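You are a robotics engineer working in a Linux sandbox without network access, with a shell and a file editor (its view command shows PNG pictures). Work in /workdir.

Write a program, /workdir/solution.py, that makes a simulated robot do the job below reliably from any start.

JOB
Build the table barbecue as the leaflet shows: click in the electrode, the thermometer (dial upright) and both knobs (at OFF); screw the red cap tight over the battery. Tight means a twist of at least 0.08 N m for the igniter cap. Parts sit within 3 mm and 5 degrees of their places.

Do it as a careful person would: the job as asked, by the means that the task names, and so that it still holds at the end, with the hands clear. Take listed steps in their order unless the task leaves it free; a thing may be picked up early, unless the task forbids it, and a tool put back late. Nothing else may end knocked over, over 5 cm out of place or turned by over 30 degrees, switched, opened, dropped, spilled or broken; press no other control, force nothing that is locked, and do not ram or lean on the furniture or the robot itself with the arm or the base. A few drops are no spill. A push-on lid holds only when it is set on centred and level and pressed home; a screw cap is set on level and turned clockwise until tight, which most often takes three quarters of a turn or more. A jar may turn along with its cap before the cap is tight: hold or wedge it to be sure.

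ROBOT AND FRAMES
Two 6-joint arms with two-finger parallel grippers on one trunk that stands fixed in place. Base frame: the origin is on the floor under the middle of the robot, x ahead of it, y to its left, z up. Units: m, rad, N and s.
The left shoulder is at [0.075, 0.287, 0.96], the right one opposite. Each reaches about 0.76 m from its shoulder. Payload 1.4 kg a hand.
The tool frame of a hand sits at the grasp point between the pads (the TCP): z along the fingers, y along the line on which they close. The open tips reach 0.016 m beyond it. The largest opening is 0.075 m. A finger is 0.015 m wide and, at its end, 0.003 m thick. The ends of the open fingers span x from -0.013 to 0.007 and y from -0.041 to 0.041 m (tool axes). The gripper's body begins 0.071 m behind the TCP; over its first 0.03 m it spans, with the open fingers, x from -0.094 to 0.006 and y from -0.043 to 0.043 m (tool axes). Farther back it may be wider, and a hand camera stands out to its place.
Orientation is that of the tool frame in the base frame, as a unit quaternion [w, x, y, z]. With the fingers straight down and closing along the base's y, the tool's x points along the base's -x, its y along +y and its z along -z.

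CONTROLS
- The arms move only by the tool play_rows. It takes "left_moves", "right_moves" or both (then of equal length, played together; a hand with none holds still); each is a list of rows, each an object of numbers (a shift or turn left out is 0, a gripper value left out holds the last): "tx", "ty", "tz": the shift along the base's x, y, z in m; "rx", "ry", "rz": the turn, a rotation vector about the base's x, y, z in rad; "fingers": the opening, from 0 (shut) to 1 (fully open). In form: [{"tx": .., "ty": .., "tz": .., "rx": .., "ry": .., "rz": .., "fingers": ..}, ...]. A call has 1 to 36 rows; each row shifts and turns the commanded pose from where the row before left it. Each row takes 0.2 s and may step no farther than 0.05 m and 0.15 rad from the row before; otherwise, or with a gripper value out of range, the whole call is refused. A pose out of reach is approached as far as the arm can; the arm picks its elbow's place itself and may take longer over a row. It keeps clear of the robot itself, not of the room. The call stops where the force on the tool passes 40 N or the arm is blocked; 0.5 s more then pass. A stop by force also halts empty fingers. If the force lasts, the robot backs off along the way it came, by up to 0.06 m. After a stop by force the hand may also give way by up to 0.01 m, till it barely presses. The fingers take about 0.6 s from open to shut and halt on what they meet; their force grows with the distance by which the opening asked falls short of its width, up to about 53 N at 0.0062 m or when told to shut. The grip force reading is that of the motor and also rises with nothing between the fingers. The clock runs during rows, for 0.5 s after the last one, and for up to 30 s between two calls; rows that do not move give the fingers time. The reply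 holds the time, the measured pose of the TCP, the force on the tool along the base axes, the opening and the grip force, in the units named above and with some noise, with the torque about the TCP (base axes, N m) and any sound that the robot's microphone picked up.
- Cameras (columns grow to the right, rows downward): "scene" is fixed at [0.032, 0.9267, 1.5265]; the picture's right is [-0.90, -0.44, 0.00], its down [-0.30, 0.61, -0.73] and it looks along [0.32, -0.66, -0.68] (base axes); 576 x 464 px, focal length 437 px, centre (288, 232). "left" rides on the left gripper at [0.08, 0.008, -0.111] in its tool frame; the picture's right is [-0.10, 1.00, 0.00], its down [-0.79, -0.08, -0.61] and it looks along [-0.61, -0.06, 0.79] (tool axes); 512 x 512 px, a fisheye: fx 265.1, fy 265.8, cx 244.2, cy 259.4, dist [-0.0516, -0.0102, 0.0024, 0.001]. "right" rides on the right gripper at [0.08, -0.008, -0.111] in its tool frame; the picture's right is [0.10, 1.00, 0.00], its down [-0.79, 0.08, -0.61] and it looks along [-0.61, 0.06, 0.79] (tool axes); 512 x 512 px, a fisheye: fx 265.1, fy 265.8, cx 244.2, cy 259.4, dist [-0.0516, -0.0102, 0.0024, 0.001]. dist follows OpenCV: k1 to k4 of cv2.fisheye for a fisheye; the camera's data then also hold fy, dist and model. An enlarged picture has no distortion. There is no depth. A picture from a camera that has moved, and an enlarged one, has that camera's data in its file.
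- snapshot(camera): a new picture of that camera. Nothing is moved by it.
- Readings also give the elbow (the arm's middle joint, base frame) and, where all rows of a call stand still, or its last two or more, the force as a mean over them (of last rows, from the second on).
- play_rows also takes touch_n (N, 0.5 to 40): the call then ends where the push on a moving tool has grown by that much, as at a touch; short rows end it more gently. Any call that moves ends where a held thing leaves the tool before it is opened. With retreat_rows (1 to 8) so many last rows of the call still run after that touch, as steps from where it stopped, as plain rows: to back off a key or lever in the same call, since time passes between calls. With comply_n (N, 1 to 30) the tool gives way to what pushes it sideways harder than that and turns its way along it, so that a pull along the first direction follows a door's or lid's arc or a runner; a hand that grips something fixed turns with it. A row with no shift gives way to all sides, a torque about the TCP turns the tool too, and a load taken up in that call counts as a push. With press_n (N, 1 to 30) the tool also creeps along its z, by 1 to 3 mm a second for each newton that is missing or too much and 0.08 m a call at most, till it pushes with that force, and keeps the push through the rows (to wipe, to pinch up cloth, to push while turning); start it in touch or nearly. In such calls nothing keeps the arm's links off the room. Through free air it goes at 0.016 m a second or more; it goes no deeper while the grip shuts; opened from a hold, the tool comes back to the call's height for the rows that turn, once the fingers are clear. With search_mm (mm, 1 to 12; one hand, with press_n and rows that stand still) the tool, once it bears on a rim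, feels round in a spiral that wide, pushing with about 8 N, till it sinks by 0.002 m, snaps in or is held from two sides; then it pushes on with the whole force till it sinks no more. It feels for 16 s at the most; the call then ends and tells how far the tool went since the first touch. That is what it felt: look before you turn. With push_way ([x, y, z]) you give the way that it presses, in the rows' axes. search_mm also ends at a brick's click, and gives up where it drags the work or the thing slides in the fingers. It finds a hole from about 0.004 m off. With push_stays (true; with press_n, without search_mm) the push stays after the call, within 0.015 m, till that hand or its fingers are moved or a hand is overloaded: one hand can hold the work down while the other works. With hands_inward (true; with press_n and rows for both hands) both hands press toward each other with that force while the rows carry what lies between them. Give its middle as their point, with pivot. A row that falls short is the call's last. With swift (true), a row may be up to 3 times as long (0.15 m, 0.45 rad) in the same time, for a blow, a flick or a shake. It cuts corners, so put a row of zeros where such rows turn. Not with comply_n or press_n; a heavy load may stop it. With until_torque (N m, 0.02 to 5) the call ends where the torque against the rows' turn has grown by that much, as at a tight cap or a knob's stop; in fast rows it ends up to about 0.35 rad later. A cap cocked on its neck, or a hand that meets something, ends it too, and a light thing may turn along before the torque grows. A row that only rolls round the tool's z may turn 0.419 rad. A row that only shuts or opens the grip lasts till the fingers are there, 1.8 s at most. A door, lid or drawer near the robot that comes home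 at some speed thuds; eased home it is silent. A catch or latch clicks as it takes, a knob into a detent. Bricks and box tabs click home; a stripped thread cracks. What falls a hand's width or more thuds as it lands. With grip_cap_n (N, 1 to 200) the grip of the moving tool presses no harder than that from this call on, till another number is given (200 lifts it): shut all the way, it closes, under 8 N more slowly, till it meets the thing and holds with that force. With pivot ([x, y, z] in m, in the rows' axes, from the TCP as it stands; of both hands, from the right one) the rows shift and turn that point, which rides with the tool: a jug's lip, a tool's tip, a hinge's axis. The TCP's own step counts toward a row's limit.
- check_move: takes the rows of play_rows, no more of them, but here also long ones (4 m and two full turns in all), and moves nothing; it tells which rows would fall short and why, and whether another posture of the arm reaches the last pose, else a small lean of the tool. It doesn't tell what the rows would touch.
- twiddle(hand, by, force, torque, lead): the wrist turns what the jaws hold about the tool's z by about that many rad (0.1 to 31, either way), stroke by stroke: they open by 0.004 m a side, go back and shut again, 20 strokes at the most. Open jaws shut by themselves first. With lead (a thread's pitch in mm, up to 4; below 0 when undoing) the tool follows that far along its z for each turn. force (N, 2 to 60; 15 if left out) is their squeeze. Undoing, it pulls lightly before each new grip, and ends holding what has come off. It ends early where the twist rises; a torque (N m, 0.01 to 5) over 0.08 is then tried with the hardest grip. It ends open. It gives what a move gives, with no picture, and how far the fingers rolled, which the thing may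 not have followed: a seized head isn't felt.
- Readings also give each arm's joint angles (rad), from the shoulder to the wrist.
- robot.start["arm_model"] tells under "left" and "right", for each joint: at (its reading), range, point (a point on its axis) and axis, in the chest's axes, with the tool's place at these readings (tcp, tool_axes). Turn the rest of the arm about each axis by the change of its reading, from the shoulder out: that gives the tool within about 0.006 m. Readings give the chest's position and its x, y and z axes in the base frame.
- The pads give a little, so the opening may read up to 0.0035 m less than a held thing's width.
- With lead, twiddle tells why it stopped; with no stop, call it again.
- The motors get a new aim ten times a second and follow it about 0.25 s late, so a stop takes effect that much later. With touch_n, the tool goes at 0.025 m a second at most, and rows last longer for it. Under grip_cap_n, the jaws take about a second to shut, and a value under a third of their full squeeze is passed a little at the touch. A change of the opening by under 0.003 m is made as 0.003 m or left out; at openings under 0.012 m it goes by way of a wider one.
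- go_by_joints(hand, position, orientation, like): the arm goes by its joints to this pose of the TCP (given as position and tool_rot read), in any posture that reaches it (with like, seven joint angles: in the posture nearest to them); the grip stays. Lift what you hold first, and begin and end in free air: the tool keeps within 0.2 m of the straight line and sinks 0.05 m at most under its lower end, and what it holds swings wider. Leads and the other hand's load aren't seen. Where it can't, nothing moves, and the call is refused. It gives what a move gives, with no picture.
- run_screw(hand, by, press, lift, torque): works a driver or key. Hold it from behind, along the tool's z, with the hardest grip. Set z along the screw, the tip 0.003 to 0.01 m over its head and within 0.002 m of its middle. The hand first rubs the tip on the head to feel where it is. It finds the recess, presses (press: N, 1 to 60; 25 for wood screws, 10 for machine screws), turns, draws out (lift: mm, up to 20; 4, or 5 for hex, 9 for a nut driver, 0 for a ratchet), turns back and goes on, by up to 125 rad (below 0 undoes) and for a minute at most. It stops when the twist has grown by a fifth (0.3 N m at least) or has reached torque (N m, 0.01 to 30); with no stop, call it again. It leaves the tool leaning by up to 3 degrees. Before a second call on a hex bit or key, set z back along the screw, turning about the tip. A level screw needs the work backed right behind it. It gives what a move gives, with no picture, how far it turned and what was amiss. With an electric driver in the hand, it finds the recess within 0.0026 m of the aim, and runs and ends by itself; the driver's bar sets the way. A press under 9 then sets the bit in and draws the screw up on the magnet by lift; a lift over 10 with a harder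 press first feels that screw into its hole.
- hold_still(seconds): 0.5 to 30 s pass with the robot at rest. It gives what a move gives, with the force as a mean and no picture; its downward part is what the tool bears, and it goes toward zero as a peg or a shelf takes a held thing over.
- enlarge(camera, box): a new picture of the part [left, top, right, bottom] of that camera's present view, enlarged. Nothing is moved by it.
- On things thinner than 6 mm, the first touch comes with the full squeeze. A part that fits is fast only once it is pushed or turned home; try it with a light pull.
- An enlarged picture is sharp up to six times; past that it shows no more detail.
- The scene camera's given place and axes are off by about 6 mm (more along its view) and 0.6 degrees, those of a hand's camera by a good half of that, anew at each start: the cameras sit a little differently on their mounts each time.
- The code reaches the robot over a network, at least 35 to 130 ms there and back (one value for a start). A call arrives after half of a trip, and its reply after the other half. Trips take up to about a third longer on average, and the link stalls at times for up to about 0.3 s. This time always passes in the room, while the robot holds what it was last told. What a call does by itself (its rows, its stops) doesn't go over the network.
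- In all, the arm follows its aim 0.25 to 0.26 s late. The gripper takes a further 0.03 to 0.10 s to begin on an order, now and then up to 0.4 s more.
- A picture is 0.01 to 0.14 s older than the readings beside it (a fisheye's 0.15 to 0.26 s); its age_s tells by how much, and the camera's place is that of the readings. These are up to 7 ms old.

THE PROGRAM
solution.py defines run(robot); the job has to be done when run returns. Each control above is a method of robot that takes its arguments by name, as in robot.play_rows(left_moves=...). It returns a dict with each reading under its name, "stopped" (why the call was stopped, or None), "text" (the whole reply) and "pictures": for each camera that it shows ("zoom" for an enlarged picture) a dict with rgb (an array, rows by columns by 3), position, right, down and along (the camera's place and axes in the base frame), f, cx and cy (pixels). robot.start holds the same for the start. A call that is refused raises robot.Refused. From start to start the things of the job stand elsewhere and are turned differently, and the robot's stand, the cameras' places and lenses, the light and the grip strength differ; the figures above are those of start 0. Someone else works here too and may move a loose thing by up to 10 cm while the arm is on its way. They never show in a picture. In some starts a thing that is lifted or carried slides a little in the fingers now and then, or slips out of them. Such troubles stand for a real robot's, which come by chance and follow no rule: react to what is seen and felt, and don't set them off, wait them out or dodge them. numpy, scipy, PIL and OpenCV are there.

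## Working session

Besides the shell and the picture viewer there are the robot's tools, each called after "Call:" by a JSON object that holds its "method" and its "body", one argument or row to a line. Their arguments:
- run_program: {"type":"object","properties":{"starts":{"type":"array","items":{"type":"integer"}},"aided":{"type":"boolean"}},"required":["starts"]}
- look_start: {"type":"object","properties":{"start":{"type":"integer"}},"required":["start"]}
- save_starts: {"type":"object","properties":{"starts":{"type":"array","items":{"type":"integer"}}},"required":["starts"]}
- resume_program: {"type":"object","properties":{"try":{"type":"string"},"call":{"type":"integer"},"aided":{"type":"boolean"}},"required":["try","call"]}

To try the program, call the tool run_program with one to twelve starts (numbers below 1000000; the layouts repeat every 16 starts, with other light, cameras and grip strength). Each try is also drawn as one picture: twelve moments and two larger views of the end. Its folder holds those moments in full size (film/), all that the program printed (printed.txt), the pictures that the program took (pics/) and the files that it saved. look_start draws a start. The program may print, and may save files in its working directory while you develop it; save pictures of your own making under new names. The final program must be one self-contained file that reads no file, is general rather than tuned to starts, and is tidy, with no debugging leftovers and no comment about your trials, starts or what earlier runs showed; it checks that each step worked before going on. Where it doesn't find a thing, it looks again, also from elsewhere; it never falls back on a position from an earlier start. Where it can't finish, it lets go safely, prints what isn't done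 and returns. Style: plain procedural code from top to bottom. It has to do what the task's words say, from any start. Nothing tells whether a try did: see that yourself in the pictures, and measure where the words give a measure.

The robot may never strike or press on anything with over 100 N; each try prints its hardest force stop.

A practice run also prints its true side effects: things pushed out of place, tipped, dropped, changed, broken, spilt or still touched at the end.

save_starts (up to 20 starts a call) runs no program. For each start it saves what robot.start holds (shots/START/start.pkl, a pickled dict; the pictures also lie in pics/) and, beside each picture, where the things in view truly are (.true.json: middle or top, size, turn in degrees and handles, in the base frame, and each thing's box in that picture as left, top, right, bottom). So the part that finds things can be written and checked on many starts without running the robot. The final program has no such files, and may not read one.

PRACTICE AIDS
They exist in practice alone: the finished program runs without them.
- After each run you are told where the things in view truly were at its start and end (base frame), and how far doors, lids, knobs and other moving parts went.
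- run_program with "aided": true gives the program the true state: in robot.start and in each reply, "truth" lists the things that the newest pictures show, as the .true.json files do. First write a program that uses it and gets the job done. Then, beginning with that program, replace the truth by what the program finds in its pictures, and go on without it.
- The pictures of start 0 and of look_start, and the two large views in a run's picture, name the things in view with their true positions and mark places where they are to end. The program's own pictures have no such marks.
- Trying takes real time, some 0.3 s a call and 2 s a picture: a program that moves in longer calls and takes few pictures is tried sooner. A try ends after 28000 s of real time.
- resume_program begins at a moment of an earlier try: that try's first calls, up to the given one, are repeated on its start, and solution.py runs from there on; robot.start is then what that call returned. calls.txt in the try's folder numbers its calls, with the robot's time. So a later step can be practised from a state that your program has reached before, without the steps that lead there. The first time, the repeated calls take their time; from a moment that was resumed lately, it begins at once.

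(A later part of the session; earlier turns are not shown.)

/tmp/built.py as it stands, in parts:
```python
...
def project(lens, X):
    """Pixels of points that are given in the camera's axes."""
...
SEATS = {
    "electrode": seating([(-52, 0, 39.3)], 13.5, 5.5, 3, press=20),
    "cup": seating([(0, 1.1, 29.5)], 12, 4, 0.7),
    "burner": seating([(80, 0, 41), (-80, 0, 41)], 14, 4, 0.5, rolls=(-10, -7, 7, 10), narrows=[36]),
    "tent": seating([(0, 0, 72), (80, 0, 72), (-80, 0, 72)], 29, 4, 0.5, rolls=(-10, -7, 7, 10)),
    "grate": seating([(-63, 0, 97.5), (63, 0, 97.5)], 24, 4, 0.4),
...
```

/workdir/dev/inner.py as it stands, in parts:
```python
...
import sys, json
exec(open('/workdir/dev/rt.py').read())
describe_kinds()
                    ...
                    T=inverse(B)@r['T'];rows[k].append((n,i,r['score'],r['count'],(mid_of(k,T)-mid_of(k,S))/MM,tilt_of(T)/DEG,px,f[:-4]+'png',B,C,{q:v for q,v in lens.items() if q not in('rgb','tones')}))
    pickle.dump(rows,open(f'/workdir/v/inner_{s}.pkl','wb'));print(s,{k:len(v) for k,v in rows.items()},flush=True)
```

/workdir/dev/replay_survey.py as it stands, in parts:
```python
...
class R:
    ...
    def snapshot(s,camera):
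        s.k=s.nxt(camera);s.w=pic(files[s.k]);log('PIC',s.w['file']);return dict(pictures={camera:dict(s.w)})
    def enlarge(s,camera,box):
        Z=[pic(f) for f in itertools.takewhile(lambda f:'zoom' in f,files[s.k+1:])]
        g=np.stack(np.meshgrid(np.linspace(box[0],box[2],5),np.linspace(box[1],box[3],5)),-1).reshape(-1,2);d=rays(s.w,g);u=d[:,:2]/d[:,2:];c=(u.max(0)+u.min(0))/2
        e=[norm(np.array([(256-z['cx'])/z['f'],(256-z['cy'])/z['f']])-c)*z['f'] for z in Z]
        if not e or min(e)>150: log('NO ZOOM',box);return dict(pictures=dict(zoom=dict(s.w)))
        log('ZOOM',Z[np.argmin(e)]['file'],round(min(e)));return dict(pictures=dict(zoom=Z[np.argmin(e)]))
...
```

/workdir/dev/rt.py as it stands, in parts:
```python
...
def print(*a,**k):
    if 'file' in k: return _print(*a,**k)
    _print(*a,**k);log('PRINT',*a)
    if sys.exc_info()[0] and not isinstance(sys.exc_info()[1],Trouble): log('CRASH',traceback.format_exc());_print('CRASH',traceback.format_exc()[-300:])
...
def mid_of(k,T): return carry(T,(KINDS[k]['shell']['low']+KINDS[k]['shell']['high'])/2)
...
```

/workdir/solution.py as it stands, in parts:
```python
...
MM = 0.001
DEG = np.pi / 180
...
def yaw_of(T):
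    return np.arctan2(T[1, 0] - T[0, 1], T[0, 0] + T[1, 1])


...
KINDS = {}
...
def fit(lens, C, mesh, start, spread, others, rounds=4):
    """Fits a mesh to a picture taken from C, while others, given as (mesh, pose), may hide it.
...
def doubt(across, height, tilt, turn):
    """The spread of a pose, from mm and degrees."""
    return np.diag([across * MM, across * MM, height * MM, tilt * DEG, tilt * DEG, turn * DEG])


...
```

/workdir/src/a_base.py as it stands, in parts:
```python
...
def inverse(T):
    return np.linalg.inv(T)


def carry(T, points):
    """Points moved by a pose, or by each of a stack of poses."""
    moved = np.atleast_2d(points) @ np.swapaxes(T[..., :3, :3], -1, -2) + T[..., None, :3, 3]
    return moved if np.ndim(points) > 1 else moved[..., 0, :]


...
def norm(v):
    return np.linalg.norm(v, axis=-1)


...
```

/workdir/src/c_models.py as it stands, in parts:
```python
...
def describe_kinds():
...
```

```bash
cd /workdir; sleep 20; cat > dev/inner2.py <<'EOF'
import sys
exec(open('/workdir/dev/rt.py').read())
describe_kinds()
tiles=[]
for s in sys.argv[2:]:
    rows=pickle.load(open(f'/workdir/v/inner_{s}.pkl','rb'));o=[];pick={}
    for k,v in rows.items():
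        N=len(SEATS[k]['seats'])
        for i in range(N):
            w=[r for r in v if r[1]==i];top=max(r[2] for r in w);cm=np.percentile([r[3] for r in w],60)
            g=[r for r in w if r[2]>max(.8*top,.4) and r[3]>.6*cm] or [max(w,key=lambda r:r[2])]
            g=g[-5:];e=np.median([r[4] for r in g],0)
            o.append(f"{k[:3]} {norm(e):.1f}/{np.median([r[5] for r in g]):.0f}({top:.2f})")
        by={}
        for r in v: by.setdefault(r[0],[]).append(r)
        full=[g for g in by.values() if len(g)==N]
        pick[k]=max(full,key=lambda g:min(r[2] for r in g)*min(r[3] for r in g)**.25)[0]
    print(s,' '.join(o))
    row=[]
    for k in('burner','tent','grate','battery'):
        r=pick[k];im=cv2.imread(r[7]);B,C,lens=r[8:11]
        P=np.array([[x,y,z] for x in(-.135,.135) for y in(-.15,.1) for z in(.05,.1)]) if k!='battery' else np.array([[x,y,z] for x in(-.1,.1) for y in(-.16,-.08) for z in(.08,.12)])
        px=project(lens,carry(inverse(C)@B,P));c=(px.max(0)+px.min(0))/2;h=min(np.ptp(px,axis=0).max()/2,200);c=np.clip(c,h,512-h)
        t=cv2.resize(im[int(c[1]-h):int(c[1]+h),int(c[0]-h):int(c[0]+h)],(340,340),interpolation=cv2.INTER_CUBIC)
        t=(255*(t/255.)**.75).astype(np.uint8)
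        cv2.putText(t,f'{s} {k} {r[0]}',(4,16),0,.5,(0,255,255),1);row.append(t)
    tiles.append(np.hstack(row))
cv2.imwrite(sys.argv[1],np.vstack(tiles))
EOF
ls v/inner_*.pkl | wc -l; python dev/inner2.py v/a.png 1000 1001 1002 1003; python dev/inner2.py v/b.png 1004 1005 1006 1007; python dev/inner2.py v/c.png 1008 1009 1010 1011
```

```text
11
1000 ele 1.4/1(0.84) cup 1.3/5(0.84) bur 2.0/4(0.62) bur 2.7/3(0.69) ten 6.6/7(0.71) ten 2.8/2(0.75) ten 11.5/4(0.72) gra 2.5/1(0.68) gra 1.4/1(0.67) bat 1.2/9(0.57)
1001 ele 2.0/7(0.79) cup 4.2/2(0.85) bur 4.8/14(0.65) bur 4.0/9(0.73) ten 3.2/2(0.74) ten 2.6/2(0.82) ten 1.4/1(0.75) gra 1.7/2(0.71) gra 1.9/1(0.75) bat 5.6/4(0.77)
1002 ele 3.3/2(0.79) cup 3.7/1(0.89) bur 4.1/5(0.61) bur 2.7/13(0.75) ten 1.4/3(0.66) ten 1.4/1(0.78) ten 6.2/6(0.77) gra 1.2/1(0.61) gra 1.2/1(0.58) bat 9.9/8(0.80)
1003 ele 4.3/3(0.78) cup 3.1/2(0.82) bur 3.0/2(0.63) bur 4.0/13(0.74) ten 2.8/3(0.64) ten 3.2/2(0.78) ten 4.7/3(0.66) gra 2.1/1(0.58) gra 2.3/1(0.61) bat 9.4/2(0.46)
1004 ele 2.6/4(0.82) cup 3.0/2(0.84) bur 2.0/13(0.69) bur 1.9/11(0.69) ten 3.8/2(0.70) ten 2.4/2(0.75) ten 0.5/2(0.71) gra 2.4/1(0.64) gra 1.2/3(0.67) bat 11.6/3(0.73)
1008 ele 2.7/2(0.81) cup 2.1/2(0.85) bur 2.1/4(0.61) bur 3.2/12(0.74) ten 1.7/3(0.67) ten 2.6/1(0.80) ten 1.5/1(0.73) gra 1.3/1(0.62) gra 1.2/1(0.61) bat 4.6/3(0.81)
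1009 ele 3.6/3(0.80) cup 2.6/2(0.85) bur 1.2/5(0.59) bur 0.9/1(0.67) ten 3.9/4(0.77) ten 0.9/1(0.74) ten 9.0/1(0.74) gra 1.8/0(0.58) gra 0.8/1(0.68) bat 5.7/5(0.49)
1010 ele 0.8/2(0.87) cup 5.4/4(0.87) bur 3.6/6(0.64) bur 2.3/4(0.73) ten 3.5/4(0.82) ten 1.3/1(0.82) ten 4.6/7(0.75) gra 2.5/1(0.67) gra 2.0/2(0.73) bat 5.3/1(0.72)
1011 ele 2.5/2(0.82) cup 2.3/3(0.87) bur 5.3/5(0.65) bur 2.1/1(0.71) ten 2.6/2(0.75) ten 1.9/1(0.75) ten 3.3/1(0.77) gra 2.4/0(0.69) gra 1.1/1(0.64) bat 18.1/3(0.85)
Traceback (most recent call last):
  File "/workdir/dev/inner2.py", line 6, in <module>
    rows=pickle.load(open(f'/workdir/v/inner_{s}.pkl','rb'));o=[];pick={}
                     ~~~~^^^^^^^^^^^^^^^^^^^^^^^^^^^^^^^^^^
FileNotFoundError: [Errno 2] No such file or directory: '/workdir/v/inner_1005.pkl'
```

```bash
cd /workdir; ls v/inner_1005.pkl; cat v/in1.txt | tail -1; python - <<'EOF'
import pickle,numpy as np,os
for s in range(1000,1012):
    if not os.path.exists(f'/workdir/v/inner_{s}.pkl'): continue
    rows=pickle.load(open(f'/workdir/v/inner_{s}.pkl','rb'));by={}
    for r in rows['grate']: by.setdefault(r[0],[]).append(r)
    good=[(n,round(min(r[2] for r in g),2),min(r[3] for r in g)) for n,g in by.items() if len(g)==2 and min(r[2] for r in g)>.45]
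    print(s,good[-6:])
EOF
```

```text
1004 {'electrode': 101, 'cup': 104, 'burner': 206, 'tent': 312, 'grate': 208, 'battery': 89}
1000 [(1180, np.float64(0.49), 567), (1195, np.float64(0.46), 442), (1216, np.float64(0.5), 571), (1282, np.float64(0.52), 515), (1341, np.float64(0.52), 818), (1342, np.float64(0.52), 823)]
1001 [(1072, np.float64(0.71), 407), (1135, np.float64(0.53), 817), (1137, np.float64(0.52), 723), (1140, np.float64(0.54), 730), (1142, np.float64(0.52), 727), (1264, np.float64(0.52), 668)]
1002 [(843, np.float64(0.57), 804), (845, np.float64(0.51), 818), (848, np.float64(0.5), 754), (878, np.float64(0.53), 770), (938, np.float64(0.5), 746)]
1003 []
1004 [(962, np.float64(0.5), 745), (1189, np.float64(0.53), 799), (1191, np.float64(0.54), 682), (1322, np.float64(0.46), 627)]
1006 [(1071, np.float64(0.52), 516), (1084, np.float64(0.52), 534), (1128, np.float64(0.51), 529), (1164, np.float64(0.46), 515), (1167, np.float64(0.52), 573), (1176, np.float64(0.5), 557)]
1007 [(770, np.float64(0.53), 97), (779, np.float64(0.61), 110), (787, np.float64(0.51), 279), (908, np.float64(0.57), 775), (910, np.float64(0.55), 706), (1044, np.float64(0.62), 530)]
1008 [(1143, np.float64(0.5), 773), (1159, np.float64(0.51), 569), (1165, np.float64(0.49), 551), (1293, np.float64(0.51), 556)]
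1009 [(1035, np.float64(0.48), 248), (1038, np.float64(0.51), 200), (1049, np.float64(0.48), 143), (1058, np.float64(0.5), 260), (1076, np.float64(0.5), 776), (1173, np.float64(0.49), 729)]
1010 [(1198, np.float64(0.65), 569), (1200, np.float64(0.65), 501), (1203, np.float64(0.65), 514), (1208, np.float64(0.67), 494), (1254, np.float64(0.57), 748), (1259, np.float64(0.56), 750)]
1011 [(1078, np.float64(0.52), 738), (1104, np.float64(0.53), 725), (1167, np.float64(0.55), 776), (1172, np.float64(0.52), 720), (1186, np.float64(0.54), 636), (1201, np.float64(0.54), 459)]ls: cannot access 'v/inner_1005.pkl': No such file or directory
```

View /workdir/v/a.png

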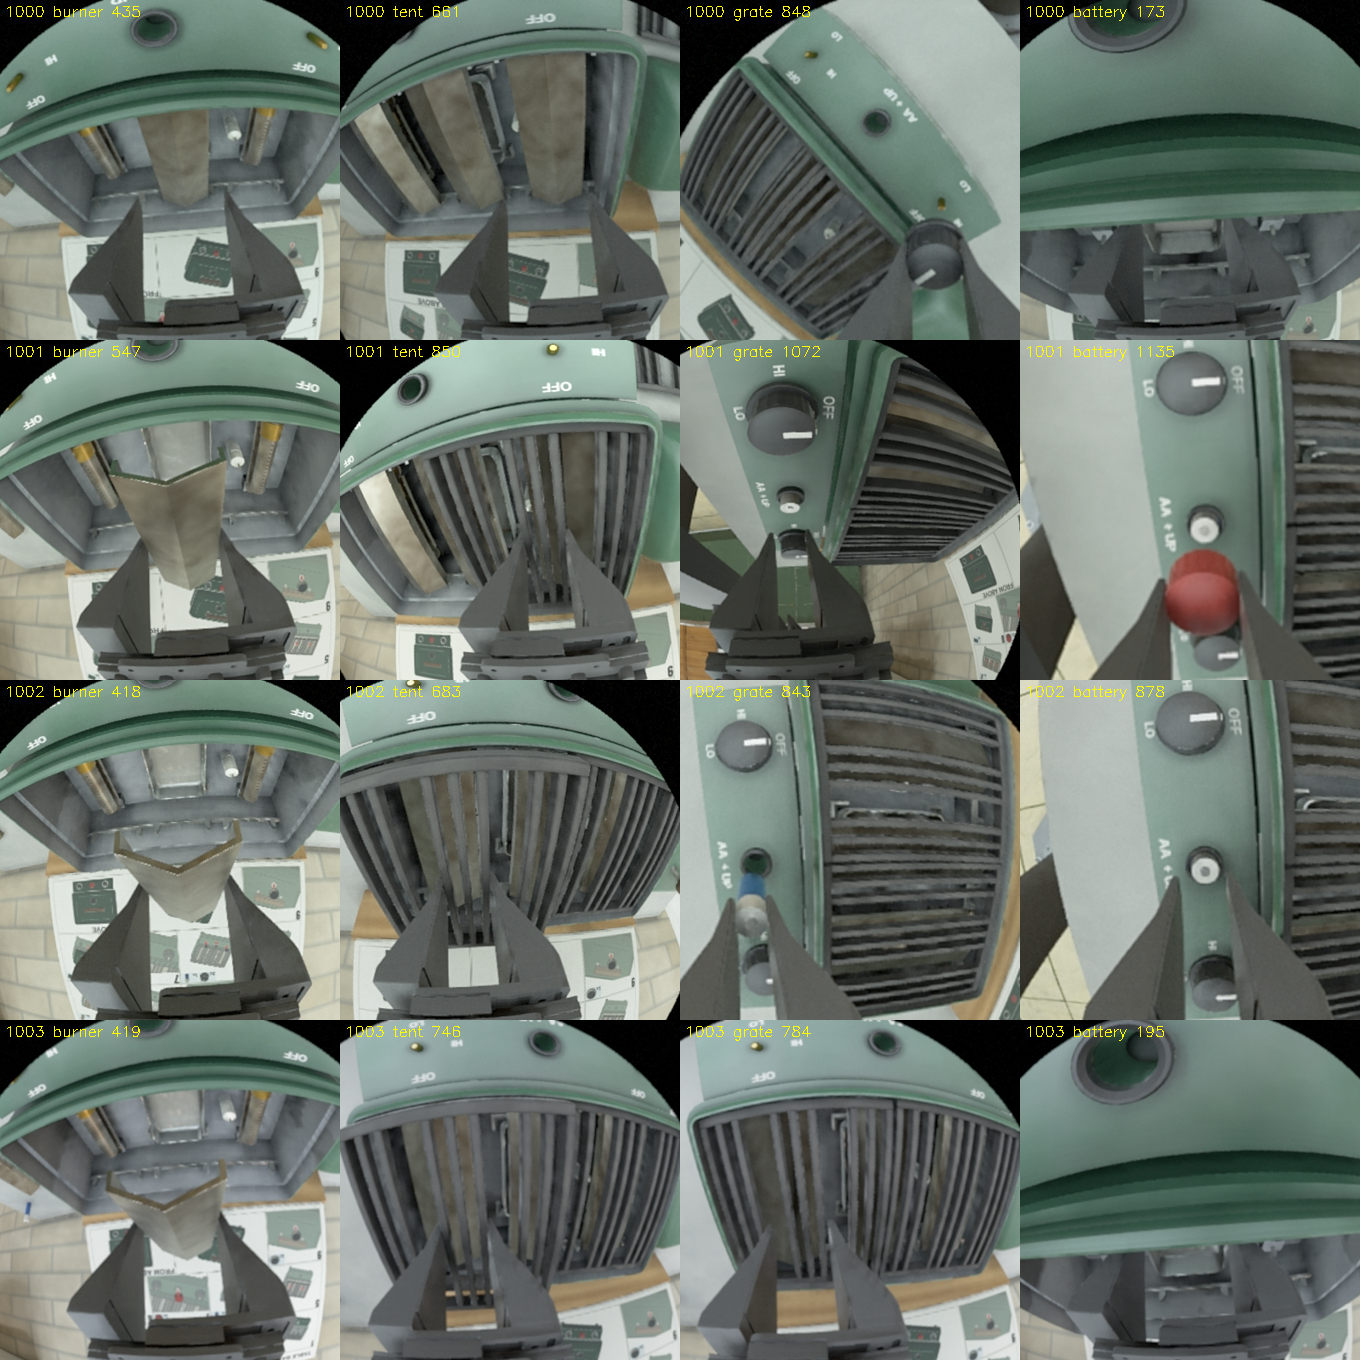

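```bash
cd /workdir; cmp solution.py bak/solution_built_067.py && echo same
grep -n "def truth_kind" -A22 dev/*.py | cut -d- -f3- | head -40; grep -n "def mid_of" -A3 dev/*.py | head; sed -n 1338,1346p runs/067_start1000/calls.txt
cat > dev/h_peek.py <<'EOF'
import pickle
def run(robot):
    out=[robot.start.get('truth')]
    for cam in ('left','right','scene'):
        out.append(robot.snapshot(camera=cam).get('truth'))
    for box in ([128,40,384,296],[0,0,256,256],[256,0,511,256],[128,128,384,384]):
        out.append(robot.enlarge(camera='left',box=box).get('truth'))
    pickle.dump(out,open('peek.pkl','wb'))
EOF
cp dev/h_peek.py solution.py
```

```text
same
1])
def truth_pose(t):
    k=truth_kind(t);T=pose(rot_z(t['yaw']*DEG),[*t['centre'][:2],t['foot_top_z'][0]-.74])
    if k=='firebox': T=T@shift(0,.0305,0)
    if k=='knob': T=T@shift(0,-.001,0)
    if k in('electrode','thermometer','battery'): T=pose(rot_z(t['yaw']*DEG)@rot_y(t['tilt']*DEG),np.array(t['centre'])-[0,0,.74])@shift(0,0,-t['size'][2]/2)
    elif t.get('tilt',0)>2: T=T@pose(rot_y(t['tilt']*DEG))
    return T
def enter_truth(tr,s,sd=1):
    RIG['surveyed']=True
    cnt={}
    for t in tr:
        k=truth_kind(t);cnt[k]=cnt.get(k,0)+1;n=k+(f' {cnt[k]}' if k in('burner','tent','grate','knob') else '')
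        set_node(n,'table',truth_pose(t),doubt(sd,.1,.05,sd),kind=k,wander=WANDERS.get(k,ON_TABLE),seat=None)
        if k=='firebox': set_node('stand','table',shift(*ROOM[s%16],0)@shift(.0124,.0064,0),doubt(8,0,0,.5),kind='stand',wander=doubt(0,0,0,0))
dev/rt.py:162:def mid_of(k,T): return carry(T,(KINDS[k]['shell']['low']+KINDS[k]['shell']['high'])/2)
dev/rt.py-163-def truth_error(k,T):
dev/rt.py-164-    TT=[(truth_kind(t),raised(truth_pose(t),.74)) for t in list(DEV['truth'])+all_truth(layout())]
dev/rt.py-165-    if things('firebox') and k!='firebox': T=next(A for a,A in TT if a=='firebox')@inverse(where('firebox'))@T
1338 1970.0 s play_rows
1339 1971.2 s play_rows
1340 1972.4 s play_rows
1341 1973.7 s play_rows
1342 1974.9 s play_rows
1343 1976.2 s play_rows
1344 1977.4 s play_rows
1345 1977.5 s snapshot
1346 1979.4 s play_rows
```

Call:
{"method": "resume_program", "body": {
  "try": "067_start1000",
  "call": 1342,
  "aided": true
}}

```text
start 1000: the program ran to its end; ended at 1976 s after 7 calls; force stops 0; side effects: tg lid is still touched; picture: runs/069_start1000/film.png
truly, at the start (base frame, m): barbecue firebox middle [0.533, 0.201, 0.799], turned -89.0 degrees; foil grease cup middle [0.347, 0.032, 0.751], turned -164.0 degrees; burner tube middle [0.609, -0.217, 0.751], turned -95.0 degrees; burner tube middle [0.597, -0.268, 0.751], turned 87.0 degrees; flame tent middle [0.537, 0.006, 0.751], turned -88.0 degrees; flame tent middle [0.617, -0.071, 0.751], turned -91.0 degrees; flame tent middle [0.583, -0.144, 0.751], turned -86.0 degrees; half grate middle [0.395, 0.583, 0.747], turned -82.0 degrees; half grate middle [0.403, 0.433, 0.747], turned -90.0 degrees; igniter battery middle [0.305, -0.068, 0.765], turned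 40.0 degrees; barbecue hood middle [0.595, 0.513, 0.793], turned -90.0 degrees; burner knob middle [0.382, -0.068, 0.752], turned 76.0 degrees; burner knob middle [0.37, -0.155, 0.752], turned -133.0 degrees; igniter cap middle [0.35, -0.245, 0.752], turned 18.0 degrees; hood thermometer middle [0.48, -0.239, 0.763], turned 32.0 degrees; parts block middle [0.446, -0.191, 0.754], turned -84.0 degrees
truly, at the end (base frame, m): barbecue firebox middle [0.533, 0.201, 0.799], turned -89.0 degrees; barbecue hood middle [0.564, 0.202, 0.901], turned -90.0 degrees; burner knob middle [0.44, 0.28, 0.847], turned -88.0 degrees; burner knob middle [0.442, 0.12, 0.847], turned -88.0 degrees; igniter cap middle [0.441, 0.2, 0.847], turned -77.0 degrees; hood thermometer middle [0.48, -0.239, 0.763], turned 32.0 degrees; leaflet middle [0.775, 0.203, 0.975], turned -90.0 degrees; parts block middle [0.446, -0.191, 0.754], turned -84.0 degrees
truly, parts that move: wall cupboard light button slides from 0 (shut) to 2 (open) mm: -0 at the start, -0 to -0 on the way, -0 at the end
```

```bash
cd /workdir; cp bak/solution_built_067.py solution.py; ls -d runs/069*
```

```text
runs/069_start1000
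```

```bash
cd /workdir; cmp solution.py bak/solution_built_067.py && echo restored
(OMP_NUM_THREADS=1 timeout 300 python dev/inner.py runs/067_start1005 > v/in1.txt 2>&1 &)
cat > dev/inner3.py <<'EOF'
# in-plane offsets of inner parts (height and tilt held near those of the seat), from several pictures each
import sys
exec(open('/workdir/dev/rt.py').read())
describe_kinds()
ORDER=['electrode','cup','burner','tent','grate']
for s in sys.argv[1:]:
    rows=pickle.load(open(f'/workdir/v/inner_{s}.pkl','rb'));o=[]
    for k in ORDER:
        for i,S in enumerate(SEATS[k]['seats']):
            w=[r for r in rows[k] if r[1]==i];cm=np.percentile([r[3] for r in w],60);w=[r for r in w if r[3]>.5*cm]
            g=sorted(sorted(w,key=lambda r:-r[2])[:12],key=lambda r:r[0])[-7:];E=[]
            for r in g:
                B,C,lens=r[8:11];lens=dict(lens,rgb=cv2.imread(r[7])[...,::-1].copy())
                B=fit(lens,C,KINDS['firebox']['mesh'],B,doubt(2,2,.5,.5),[(KINDS[k]['mesh'],B@S2) for S2 in SEATS[k]['seats']])['T']
                oth=[(KINDS['firebox']['mesh'],B)]+[(KINDS[k]['mesh'],B@S2) for S2 in SEATS[k]['seats'] if S2 is not S]
                f=fit(lens,C,KINDS[k]['mesh'],B@S,doubt(3,.3,.5,3),oth);T=inverse(B)@f['T']
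                E.append(np.r_[(mid_of(k,T)-mid_of(k,S))/MM,0 if k=='electrode' else yaw_of(inverse(S)@T)/DEG,f['score']])
            e=np.median(E,0);o.append(f"{k[:3]} {norm(e[:3]):.1f}/{abs(e[3]):.0f}({e[4]:.2f})")
    print(s,' '.join(o),flush=True)
EOF
time OMP_NUM_THREADS=1 python dev/inner3.py 1000 1001 1002 1003 1004 1006 1007 1008 1009 1010 1011; cat v/in1.txt
```

```text
restored
1000 ele 0.6/0(0.72) cup 1.3/0(0.75) bur 0.6/1(0.54) bur 1.9/1(0.59) ten 0.6/0(0.45) ten 0.5/0(0.62) ten 3.2/0(0.47) gra 1.9/0(0.47) gra 0.5/0(0.59)
1001 ele 0.1/0(0.75) cup 2.2/0(0.76) bur 1.8/1(0.54) bur 1.3/1(0.53) ten 1.6/0(0.43) ten 0.8/0(0.66) ten 0.3/0(0.53) gra 1.0/0(0.64) gra 1.0/0(0.62)
1002 ele 0.2/0(0.72) cup 2.3/0(0.77) bur 0.8/1(0.46) bur 1.0/1(0.48) ten 0.5/0(0.54) ten 0.8/0(0.63) ten 0.8/0(0.48) gra 0.8/0(0.55) gra 1.6/0(0.53)
1003 ele 0.2/0(0.71) cup 2.1/1(0.76) bur 0.6/1(0.46) bur 2.5/0(0.33) ten 2.5/0(0.42) ten 1.6/0(0.60) ten 1.3/0(0.49) gra 1.4/0(0.33) gra 0.8/0(0.55)
1004 ele 0.1/0(0.71) cup 2.1/1(0.76) bur 0.5/0(0.50) bur 1.2/0(0.49) ten 0.6/0(0.58) ten 1.7/0(0.61) ten 0.3/0(0.66) gra 1.0/0(0.50) gra 0.9/0(0.27)
1006 ele 0.5/0(0.76) cup 0.9/1(0.82) bur 1.4/1(0.53) bur 1.4/1(0.40) ten 1.2/0(0.45) ten 1.4/0(0.58) ten 0.6/1(0.68) gra 0.8/0(0.57) gra 1.1/1(0.51)
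1007 ele 0.5/0(0.79) cup 1.5/0(0.80) bur 1.1/0(0.54) bur 0.8/0(0.60) ten 0.3/0(0.59) ten 1.6/0(0.68) ten 2.3/0(0.49) gra 1.3/0(0.55) gra 0.7/0(0.59)
1008 ele 0.5/0(0.76) cup 0.8/0(0.77) bur 2.3/1(0.50) bur 0.6/0(0.54) ten 1.6/0(0.55) ten 1.6/0(0.63) ten 0.6/0(0.49) gra 1.2/0(0.40) gra 0.9/0(0.56)
1009 ele 0.3/0(0.70) cup 1.6/2(0.76) bur 0.1/0(0.40) bur 1.0/1(0.59) ten 1.2/1(0.60) ten 0.7/0(0.58) ten 0.7/0(0.46) gra 4.1/0(0.30) gra 1.4/0(0.49)
1010 ele 0.4/0(0.80) cup 1.0/1(0.79) bur 0.8/0(0.50) bur 1.9/0(0.68) ten 0.9/0(0.71) ten 1.8/0(0.66) ten 2.1/0(0.49) gra 1.6/0(0.58) gra 2.1/0(0.64)
1011 ele 0.2/0(0.73) cup 0.7/0(0.79) bur 0.6/1(0.51) bur 1.0/0(0.62) ten 2.8/0(0.55) ten 0.9/0(0.62) ten 0.6/0(0.48) gra 1.0/0(0.55) gra 0.9/0(0.58)
1005 {'electrode': 76, 'cup': 77, 'burner': 153, 'tent': 236, 'grate': 160, 'battery': 50}
real	1m25.022s
user	1m22.435s
sys	0m1.297s
```

```bash
cd /workdir; (OMP_NUM_THREADS=1 python dev/inner3.py 1005 &) ; OMP_NUM_THREADS=1 timeout 200 python dev/audit.py 063 064 065 | cut -c1-210; python dev/inner2.py v/b.png 1004 1005 1006 1007 >/dev/null
```

```text
1005 ele 0.3/0(0.68) cup 1.1/0(0.74) bur 0.4/0(0.50) bur 1.4/0(0.51) ten 1.7/0(0.48) ten 1.6/0(0.63) ten 1.2/0(0.46) gra 0.7/0(0.50) gra 1.9/0(0.57)
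63_start119 box moved 0; ele 1.4 cup 0.9 bur 1.1 bur 1.1 ten 0.7 ten 1.2 ten 2.0 gra 1.7 gra 1.6 kno 1.4 kno 1.2 bat 0.8 cap 0.8 hoo 1.6 the 1.2
63_start122 box moved 0; ele 1.3 cup 0.9 bur 1.2 bur 1.1 ten 1.7 ten 0.7 ten 0.9 gra 0.7 gra 0.9 kno 0.7 kno 1.0 bat 0.4 cap 0.4 hoo 1.6 the 1.0
63_start124 box moved 0; ele 1.5 cup 1.6 bur 1.1 bur 2.0 ten 0.8 ten 1.7 ten 1.4 gra 1.9 gra 1.3 kno 2.0 kno 1.6 bat 1.3 cap 1.0 hoo 1.7 the 1.1
63_start125 box moved 0; ele 1.3 cup 1.2 bur 1.1 bur 1.1 ten 1.5 ten 1.1 ten 0.5 gra 0.7 gra 0.7 kno 1.2 kno 1.9 bat 1.1 cap 1.1 hoo 1.8 the 1.0
63_start126 box moved 0; ele 1.2 cup 1.3 bur 1.4 bur 1.2 ten 1.2 ten 0.3 ten 0.3 gra 0.9 gra 1.1 kno 0.9 kno 0.6 bat 0.5 cap 0.5 hoo 0.5 the 1.1
63_start127 box moved 0; ele 1.3 cup 0.8 bur 1.1 bur 1.8 ten 0.5 ten 0.5 ten 0.5 gra 1.6 gra 0.7 kno 1.9 kno 1.2 bat 1.1 cap 1.1 hoo 1.5 the 1.0
64_start128 box moved 0; ele 1.2 cup 0.8 bur 1.0 bur 1.6 ten 1.6 ten 1.2 ten 1.0 gra 1.0 gra 1.1 kno 1.8 kno 0.7 bat 0.5 cap 1.4 hoo 1.6 the 1.4
64_start129 box moved 0; ele 1.3 cup 2.0 bur 1.5 bur 1.1 ten 1.1 ten 1.1 ten 0.5 gra 1.9 gra 1.2 kno 1.2 kno 1.9 bat 1.1 cap 1.1 hoo 1.8 the 1.4
64_start130 box moved 0; ele 1.4 cup 1.7 bur 1.1 bur 1.1 ten 0.7 ten 0.5 ten 1.2 gra 0.8 gra 1.6 kno 1.3 kno 1.1 bat 0.8 cap 0.6 hoo 1.6 the 1.1
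64_start131 box moved 1; ele 1.4 cup 1.8 bur 1.4 bur 1.1 ten 0.7 ten 0.5 ten 1.0 gra 1.7 gra 0.9 kno 0.7 kno 1.1 bat 0.6 cap 0.6 hoo 1.6 the 1.2
64_start132 box moved 83; ele 1.5 cup 2.9 !![-2.4 -1.4  0.5] t0 y1 @1377 bur 1.2 bur 1.2 ten 2.0 ten 1.4 ten 1.4 gra 0.7 gra 0.6 kno 2.5 kno 1.0 bat 0.4 cap 0.7 hoo 0.6 the 1.1
64_start133 box moved 0; ele 1.4 cup 0.8 bur 1.0 bur 1.6 ten 1.1 ten 1.6 ten 2.0 gra 1.4 gra 0.6 kno 1.8 kno 1.4 bat 1.0 cap 0.6 hoo 0.5 the 1.1
65_start134 box moved 0; ele 1.4 cup 1.8 bur 1.1 bur 1.4 ten 0.8 ten 1.7 ten 1.4 gra 1.0 gra 1.1 kno 1.0 kno 0.7 bat 0.7 cap 0.4 hoo 0.7 the 1.2
65_start135 box moved 0; ele 1.4 cup 2.2 bur 1.1 bur 1.1 ten 1.6 ten 1.0 ten 1.0 gra 1.7 gra 0.9 kno 0.8 kno 1.2 bat 0.6 cap 0.8 hoo 1.6 the 1.2
65_start136 box moved 0; ele 1.4 cup 1.0 bur 1.1 bur 1.4 ten 0.7 ten 1.0 ten 1.2 gra 1.7 gra 2.2 kno 1.4 kno 2.0 bat 0.8 cap 0.8 hoo 0.7 the 1.4
65_start137 box moved 1; ele 1.5 cup 2.1 bur 1.2 bur 1.1 ten 0.7 ten 1.4 ten 2.7 !![1.2 2.4 0. ] t0 y0 @1114 gra 1.4 gra 1.4 kno 0.7 kno 1.5 bat 0.4 cap 0.4 hoo 1.6 the 1.4
65_start138 box moved 0; ele 1.3 cup 1.7 bur 1.2 bur 1.3 ten 1.6 ten 0.7 ten 0.9 gra 2.0 gra 1.4 kno 1.1 kno 1.1 bat 0.9 cap 0.9 hoo 1.6 the 1.0
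65_start139 box moved 0; ele 1.2 cup 1.0 bur 1.2 bur 1.1 ten 0.9 ten 2.1 ten 0.6 gra 1.2 gra 0.7 kno 1.1 kno 1.0 bat 0.2 cap 0.2 hoo 1.7 the 1.4
```

View /workdir/v/b.png

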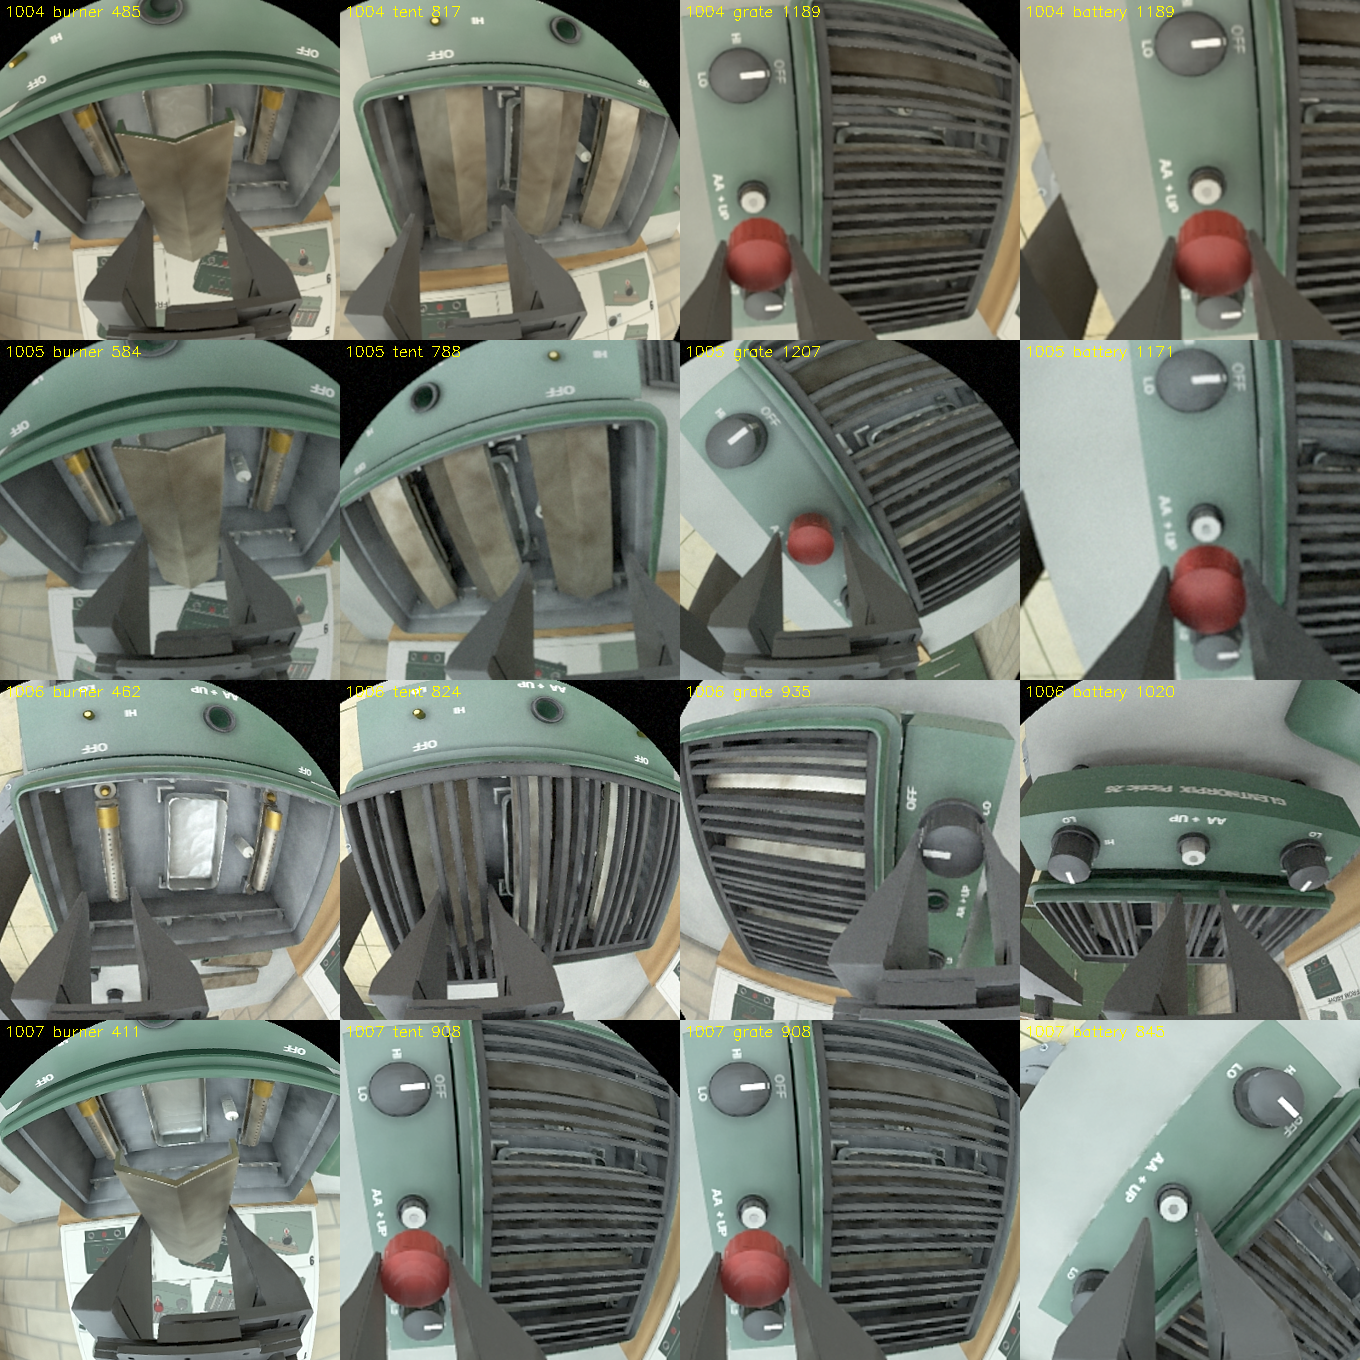

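View /workdir/v/c.png

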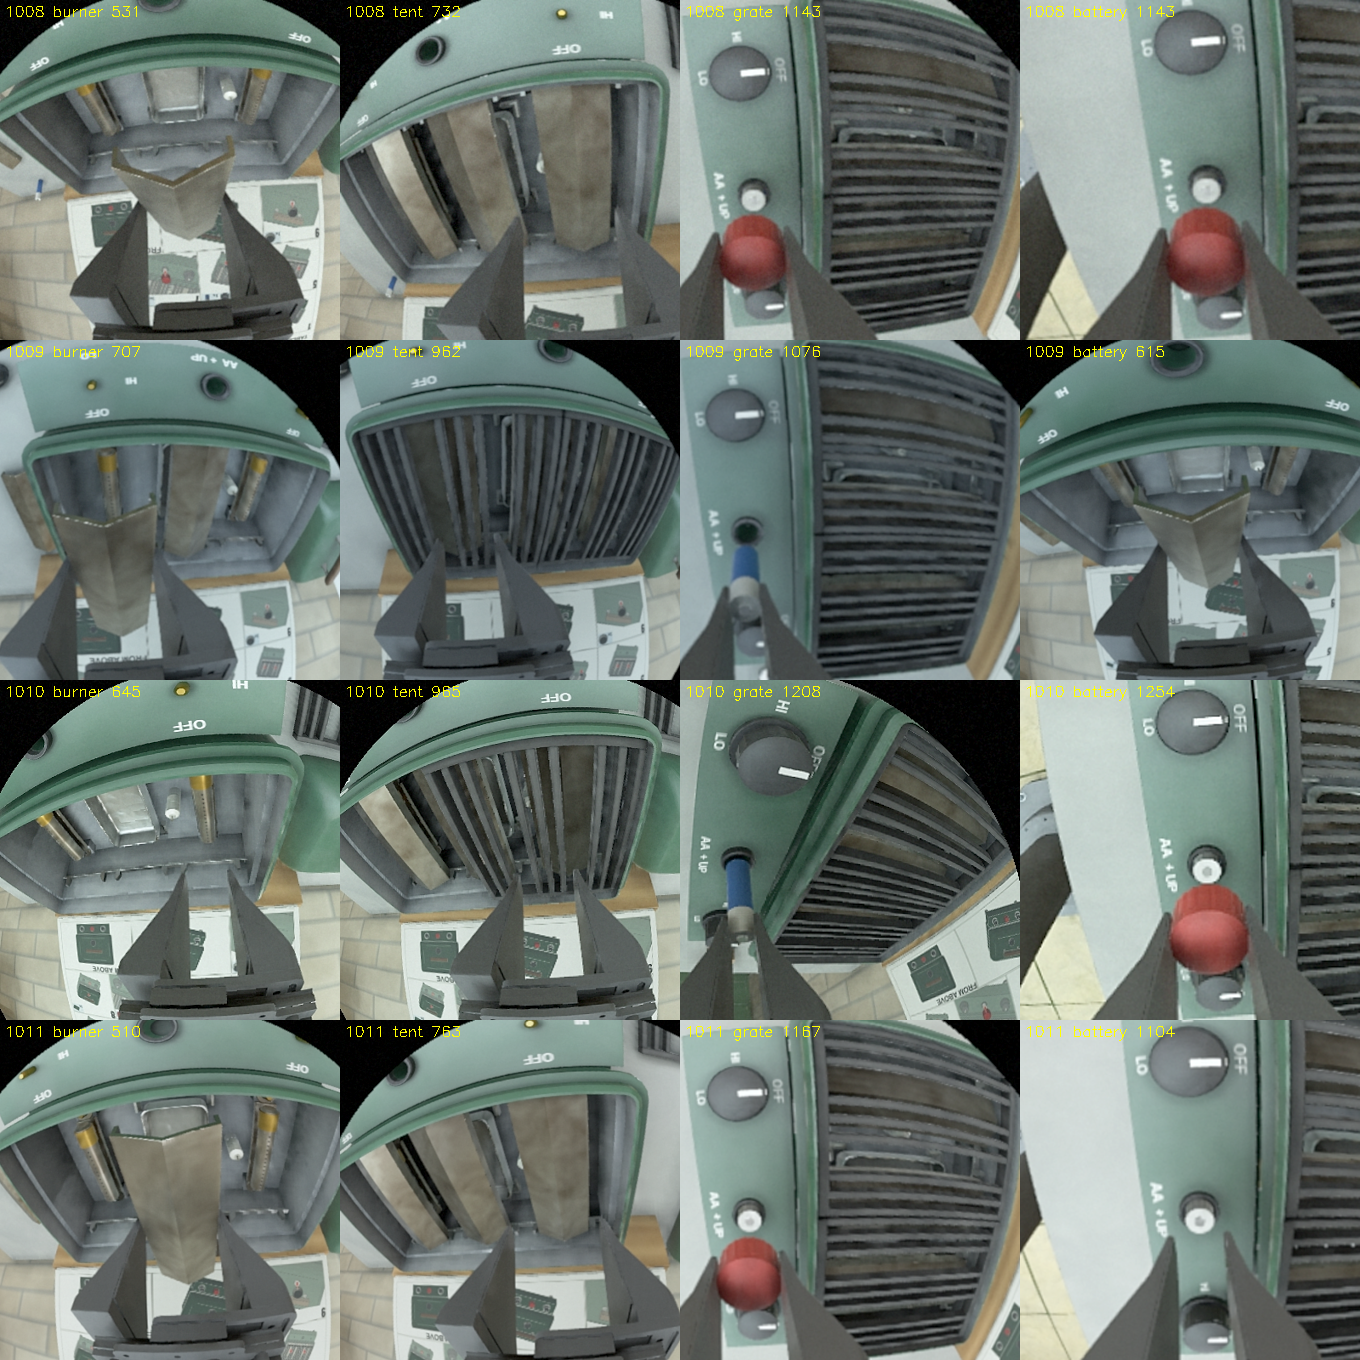

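Call:
{"method": "run_program", "body": {
  "starts": [1012,1013,1014,1015]
}}

```text
start 1012: the program ran to its end; ended at 2516 s after 1912 calls; force stops 4, the hardest at 40 N; side effects: none; picture: runs/070_start1012/film.png
truly, at the start (base frame, m): barbecue firebox middle [0.51, 0.221, 0.799], turned 3.0 degrees; foil grease cup middle [0.358, 0.039, 0.751], turned -85.0 degrees; burner tube middle [0.574, -0.21, 0.751], turned -92.0 degrees; burner tube middle [0.64, -0.262, 0.751], turned 94.0 degrees; flame tent middle [0.564, 0.039, 0.751], turned -100.0 degrees; flame tent middle [0.613, -0.061, 0.751], turned -99.0 degrees; flame tent middle [0.603, -0.144, 0.751], turned -86.0 degrees; half grate middle [0.401, 0.6, 0.747], turned -91.0 degrees; half grate middle [0.394, 0.43, 0.747], turned -92.0 degrees; igniter battery middle [0.376, -0.08, 0.765], turned -99.0 degrees; barbecue hood middle [0.595, 0.513, 0.793], turned -90.0 degrees; spark electrode middle [0.388, -0.037, 0.746], turned -65.0 degrees; burner knob middle [0.32, -0.076, 0.752], turned -126.0 degrees; burner knob middle [0.362, -0.171, 0.752], turned -132.0 degrees; igniter cap middle [0.381, -0.251, 0.752], turned 160.0 degrees; hood thermometer middle [0.46, -0.148, 0.764], turned -92.0 degrees
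truly, at the end (base frame, m): barbecue firebox middle [0.517, 0.18, 0.799], turned -5.0 degrees; barbecue hood middle [0.52, 0.209, 0.901], turned -6.0 degrees; burner knob middle [0.589, 0.081, 0.847], turned -3.0 degrees; burner knob middle [0.429, 0.096, 0.847], turned -5.0 degrees; igniter cap middle [0.509, 0.089, 0.847], turned -112.0 degrees; hood thermometer middle [0.517, 0.172, 0.912], turned -5.0 degrees; parts block middle [0.458, -0.176, 0.754], turned -92.0 degrees
cup: it slipped out
tent: it slipped out
tent: it does not sit right
tent: it does not go in
The barbecue is built.

start 1013: the program ran to its end; ended at 1654 s after 1220 calls; force stops 0; side effects: none; picture: runs/070_start1013/film.png
truly, at the start (base frame, m): barbecue firebox middle [0.493, 0.094, 0.799], turned -88.0 degrees; foil grease cup middle [0.301, 0.067, 0.751], turned 155.0 degrees; burner tube middle [0.566, -0.318, 0.751], turned -98.0 degrees; burner tube middle [0.645, -0.372, 0.751], turned -91.0 degrees; flame tent middle [0.54, -0.087, 0.751], turned -90.0 degrees; flame tent middle [0.549, -0.172, 0.751], turned -89.0 degrees; flame tent middle [0.556, -0.246, 0.751], turned -95.0 degrees; half grate middle [0.342, 0.495, 0.747], turned -88.0 degrees; half grate middle [0.345, 0.321, 0.747], turned -92.0 degrees; igniter battery middle [0.434, -0.345, 0.765], turned 37.0 degrees; barbecue hood middle [0.542, 0.394, 0.793], turned -89.0 degrees; spark electrode middle [0.442, -0.155, 0.746], turned -27.0 degrees; burner knob middle [0.291, -0.109, 0.752], turned -105.0 degrees; burner knob middle [0.358, -0.144, 0.752], turned 24.0 degrees; igniter cap middle [0.284, -0.045, 0.752], turned 129.0 degrees; hood thermometer middle [0.399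, -0.237, 0.764], turned -90.0 degrees
truly, at the end (base frame, m): barbecue firebox middle [0.492, 0.095, 0.799], turned -88.0 degrees; barbecue hood middle [0.524, 0.095, 0.901], turned -88.0 degrees; burner knob middle [0.398, 0.171, 0.847], turned -88.0 degrees; burner knob middle [0.404, 0.011, 0.847], turned -88.0 degrees; igniter cap middle [0.401, 0.091, 0.847], turned 172.0 degrees; hood thermometer middle [0.487, 0.094, 0.912], turned -87.0 degrees; parts block middle [0.4, -0.264, 0.754], turned -90.0 degrees; wall cupboard light button middle [0.533, -0.45, 1.186], slid to -0.0 (shut 0.0, open 0.002)
truly, parts that move: wall cupboard light button slides from 0 (shut) to 2 (open) mm: -0 at the start, -0 to -0 on the way, -0 at the end
The barbecue is built.

start 1014: the program ran to its end; ended at 1928 s after 1353 calls; force stops 0; side effects: none; picture: runs/070_start1014/film.png
truly, at the start (base frame, m): barbecue firebox middle [0.407, 0.254, 0.799], turned -93.0 degrees; foil grease cup middle [0.275, 0.046, 0.751], turned -91.0 degrees; burner tube middle [0.502, -0.158, 0.751], turned -83.0 degrees; burner tube middle [0.477, -0.216, 0.751], turned 89.0 degrees; flame tent middle [0.424, 0.066, 0.751], turned -93.0 degrees; flame tent middle [0.49, -0.011, 0.751], turned -89.0 degrees; flame tent middle [0.419, -0.092, 0.751], turned -84.0 degrees; half grate middle [0.257, 0.632, 0.747], turned -90.0 degrees; half grate middle [0.253, 0.483, 0.747], turned -90.0 degrees; igniter battery middle [0.244, -0.126, 0.765], turned 52.0 degrees; barbecue hood middle [0.445, 0.563, 0.793], turned -90.0 degrees; spark electrode middle [0.298, -0.041, 0.755], turned -88.0 degrees; burner knob middle [0.229, -0.045, 0.752],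 turned -112.0 degrees; burner knob middle [0.192, -0.163, 0.752], turned -11.0 degrees; igniter cap middle [0.186, -0.22, 0.752], turned 52.0 degrees; hood thermometer middle [0.304, -0.203, 0.752], turned -159.0 degrees
truly, at the end (base frame, m): barbecue firebox middle [0.407, 0.254, 0.799], turned -93.0 degrees; barbecue hood middle [0.438, 0.252, 0.901], turned -93.0 degrees; burner knob middle [0.32, 0.339, 0.847], turned -93.0 degrees; burner knob middle [0.312, 0.179, 0.847], turned -92.0 degrees; igniter cap middle [0.316, 0.259, 0.847], turned -33.0 degrees; hood thermometer middle [0.4, 0.255, 0.912], turned -93.0 degrees; parts block middle [0.3, -0.132, 0.754], turned -90.0 degrees
truly, parts that move: wall cupboard light button slides from 0 (shut) to 2 (open) mm: -0 at the start, -0 to -0 on the way, -0 at the end
knob: it is not where it was
knob: it is not where it was
cap: it is not where it was
cap: it is not where it was
cap: it is not where it was
cap: it is not where it was
The barbecue is built.

start 1015: the program ran to its end; ended at 1625 s after 1174 calls; force stops 0; side effects: none; picture: runs/070_start1015/film.png
truly, at the start (base frame, m): barbecue firebox middle [0.445, 0.206, 0.799], turned -89.0 degrees; foil grease cup middle [0.317, -0.004, 0.751], turned -88.0 degrees; burner tube middle [0.392, -0.276, 0.751], turned -84.0 degrees; burner tube middle [0.583, -0.235, 0.751], turned 96.0 degrees; flame tent middle [0.514, 0.015, 0.751], turned -95.0 degrees; flame tent middle [0.585, -0.057, 0.751], turned -90.0 degrees; flame tent middle [0.592, -0.162, 0.751], turned -95.0 degrees; half grate middle [0.353, 0.588, 0.747], turned -90.0 degrees; half grate middle [0.353, 0.433, 0.747], turned -90.0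 degrees; igniter battery middle [0.472, -0.165, 0.765], turned 23.0 degrees; barbecue hood middle [0.541, 0.505, 0.793], turned -90.0 degrees; spark electrode middle [0.385, -0.082, 0.746], turned -178.0 degrees; burner knob middle [0.303, -0.074, 0.752], turned -49.0 degrees; burner knob middle [0.272, -0.136, 0.752], turned -1.0 degrees; igniter cap middle [0.465, -0.211, 0.752], turned -9.0 degrees; hood thermometer middle [0.324, -0.199, 0.758], turned 179.0 degrees
truly, at the end (base frame, m): barbecue firebox middle [0.445, 0.206, 0.799], turned -89.0 degrees; barbecue hood middle [0.477, 0.208, 0.901], turned -89.0 degrees; burner knob middle [0.355, 0.125, 0.847], turned -89.0 degrees; burner knob middle [0.352, 0.285, 0.847], turned -89.0 degrees; igniter cap middle [0.354, 0.205, 0.847], turned -101.0 degrees; hood thermometer middle [0.439, 0.207, 0.912], turned -89.0 degrees; parts block middle [0.4, -0.182, 0.754], turned -90.0 degrees
tent: it has swung too far in the fingers
The barbecue is built.
```

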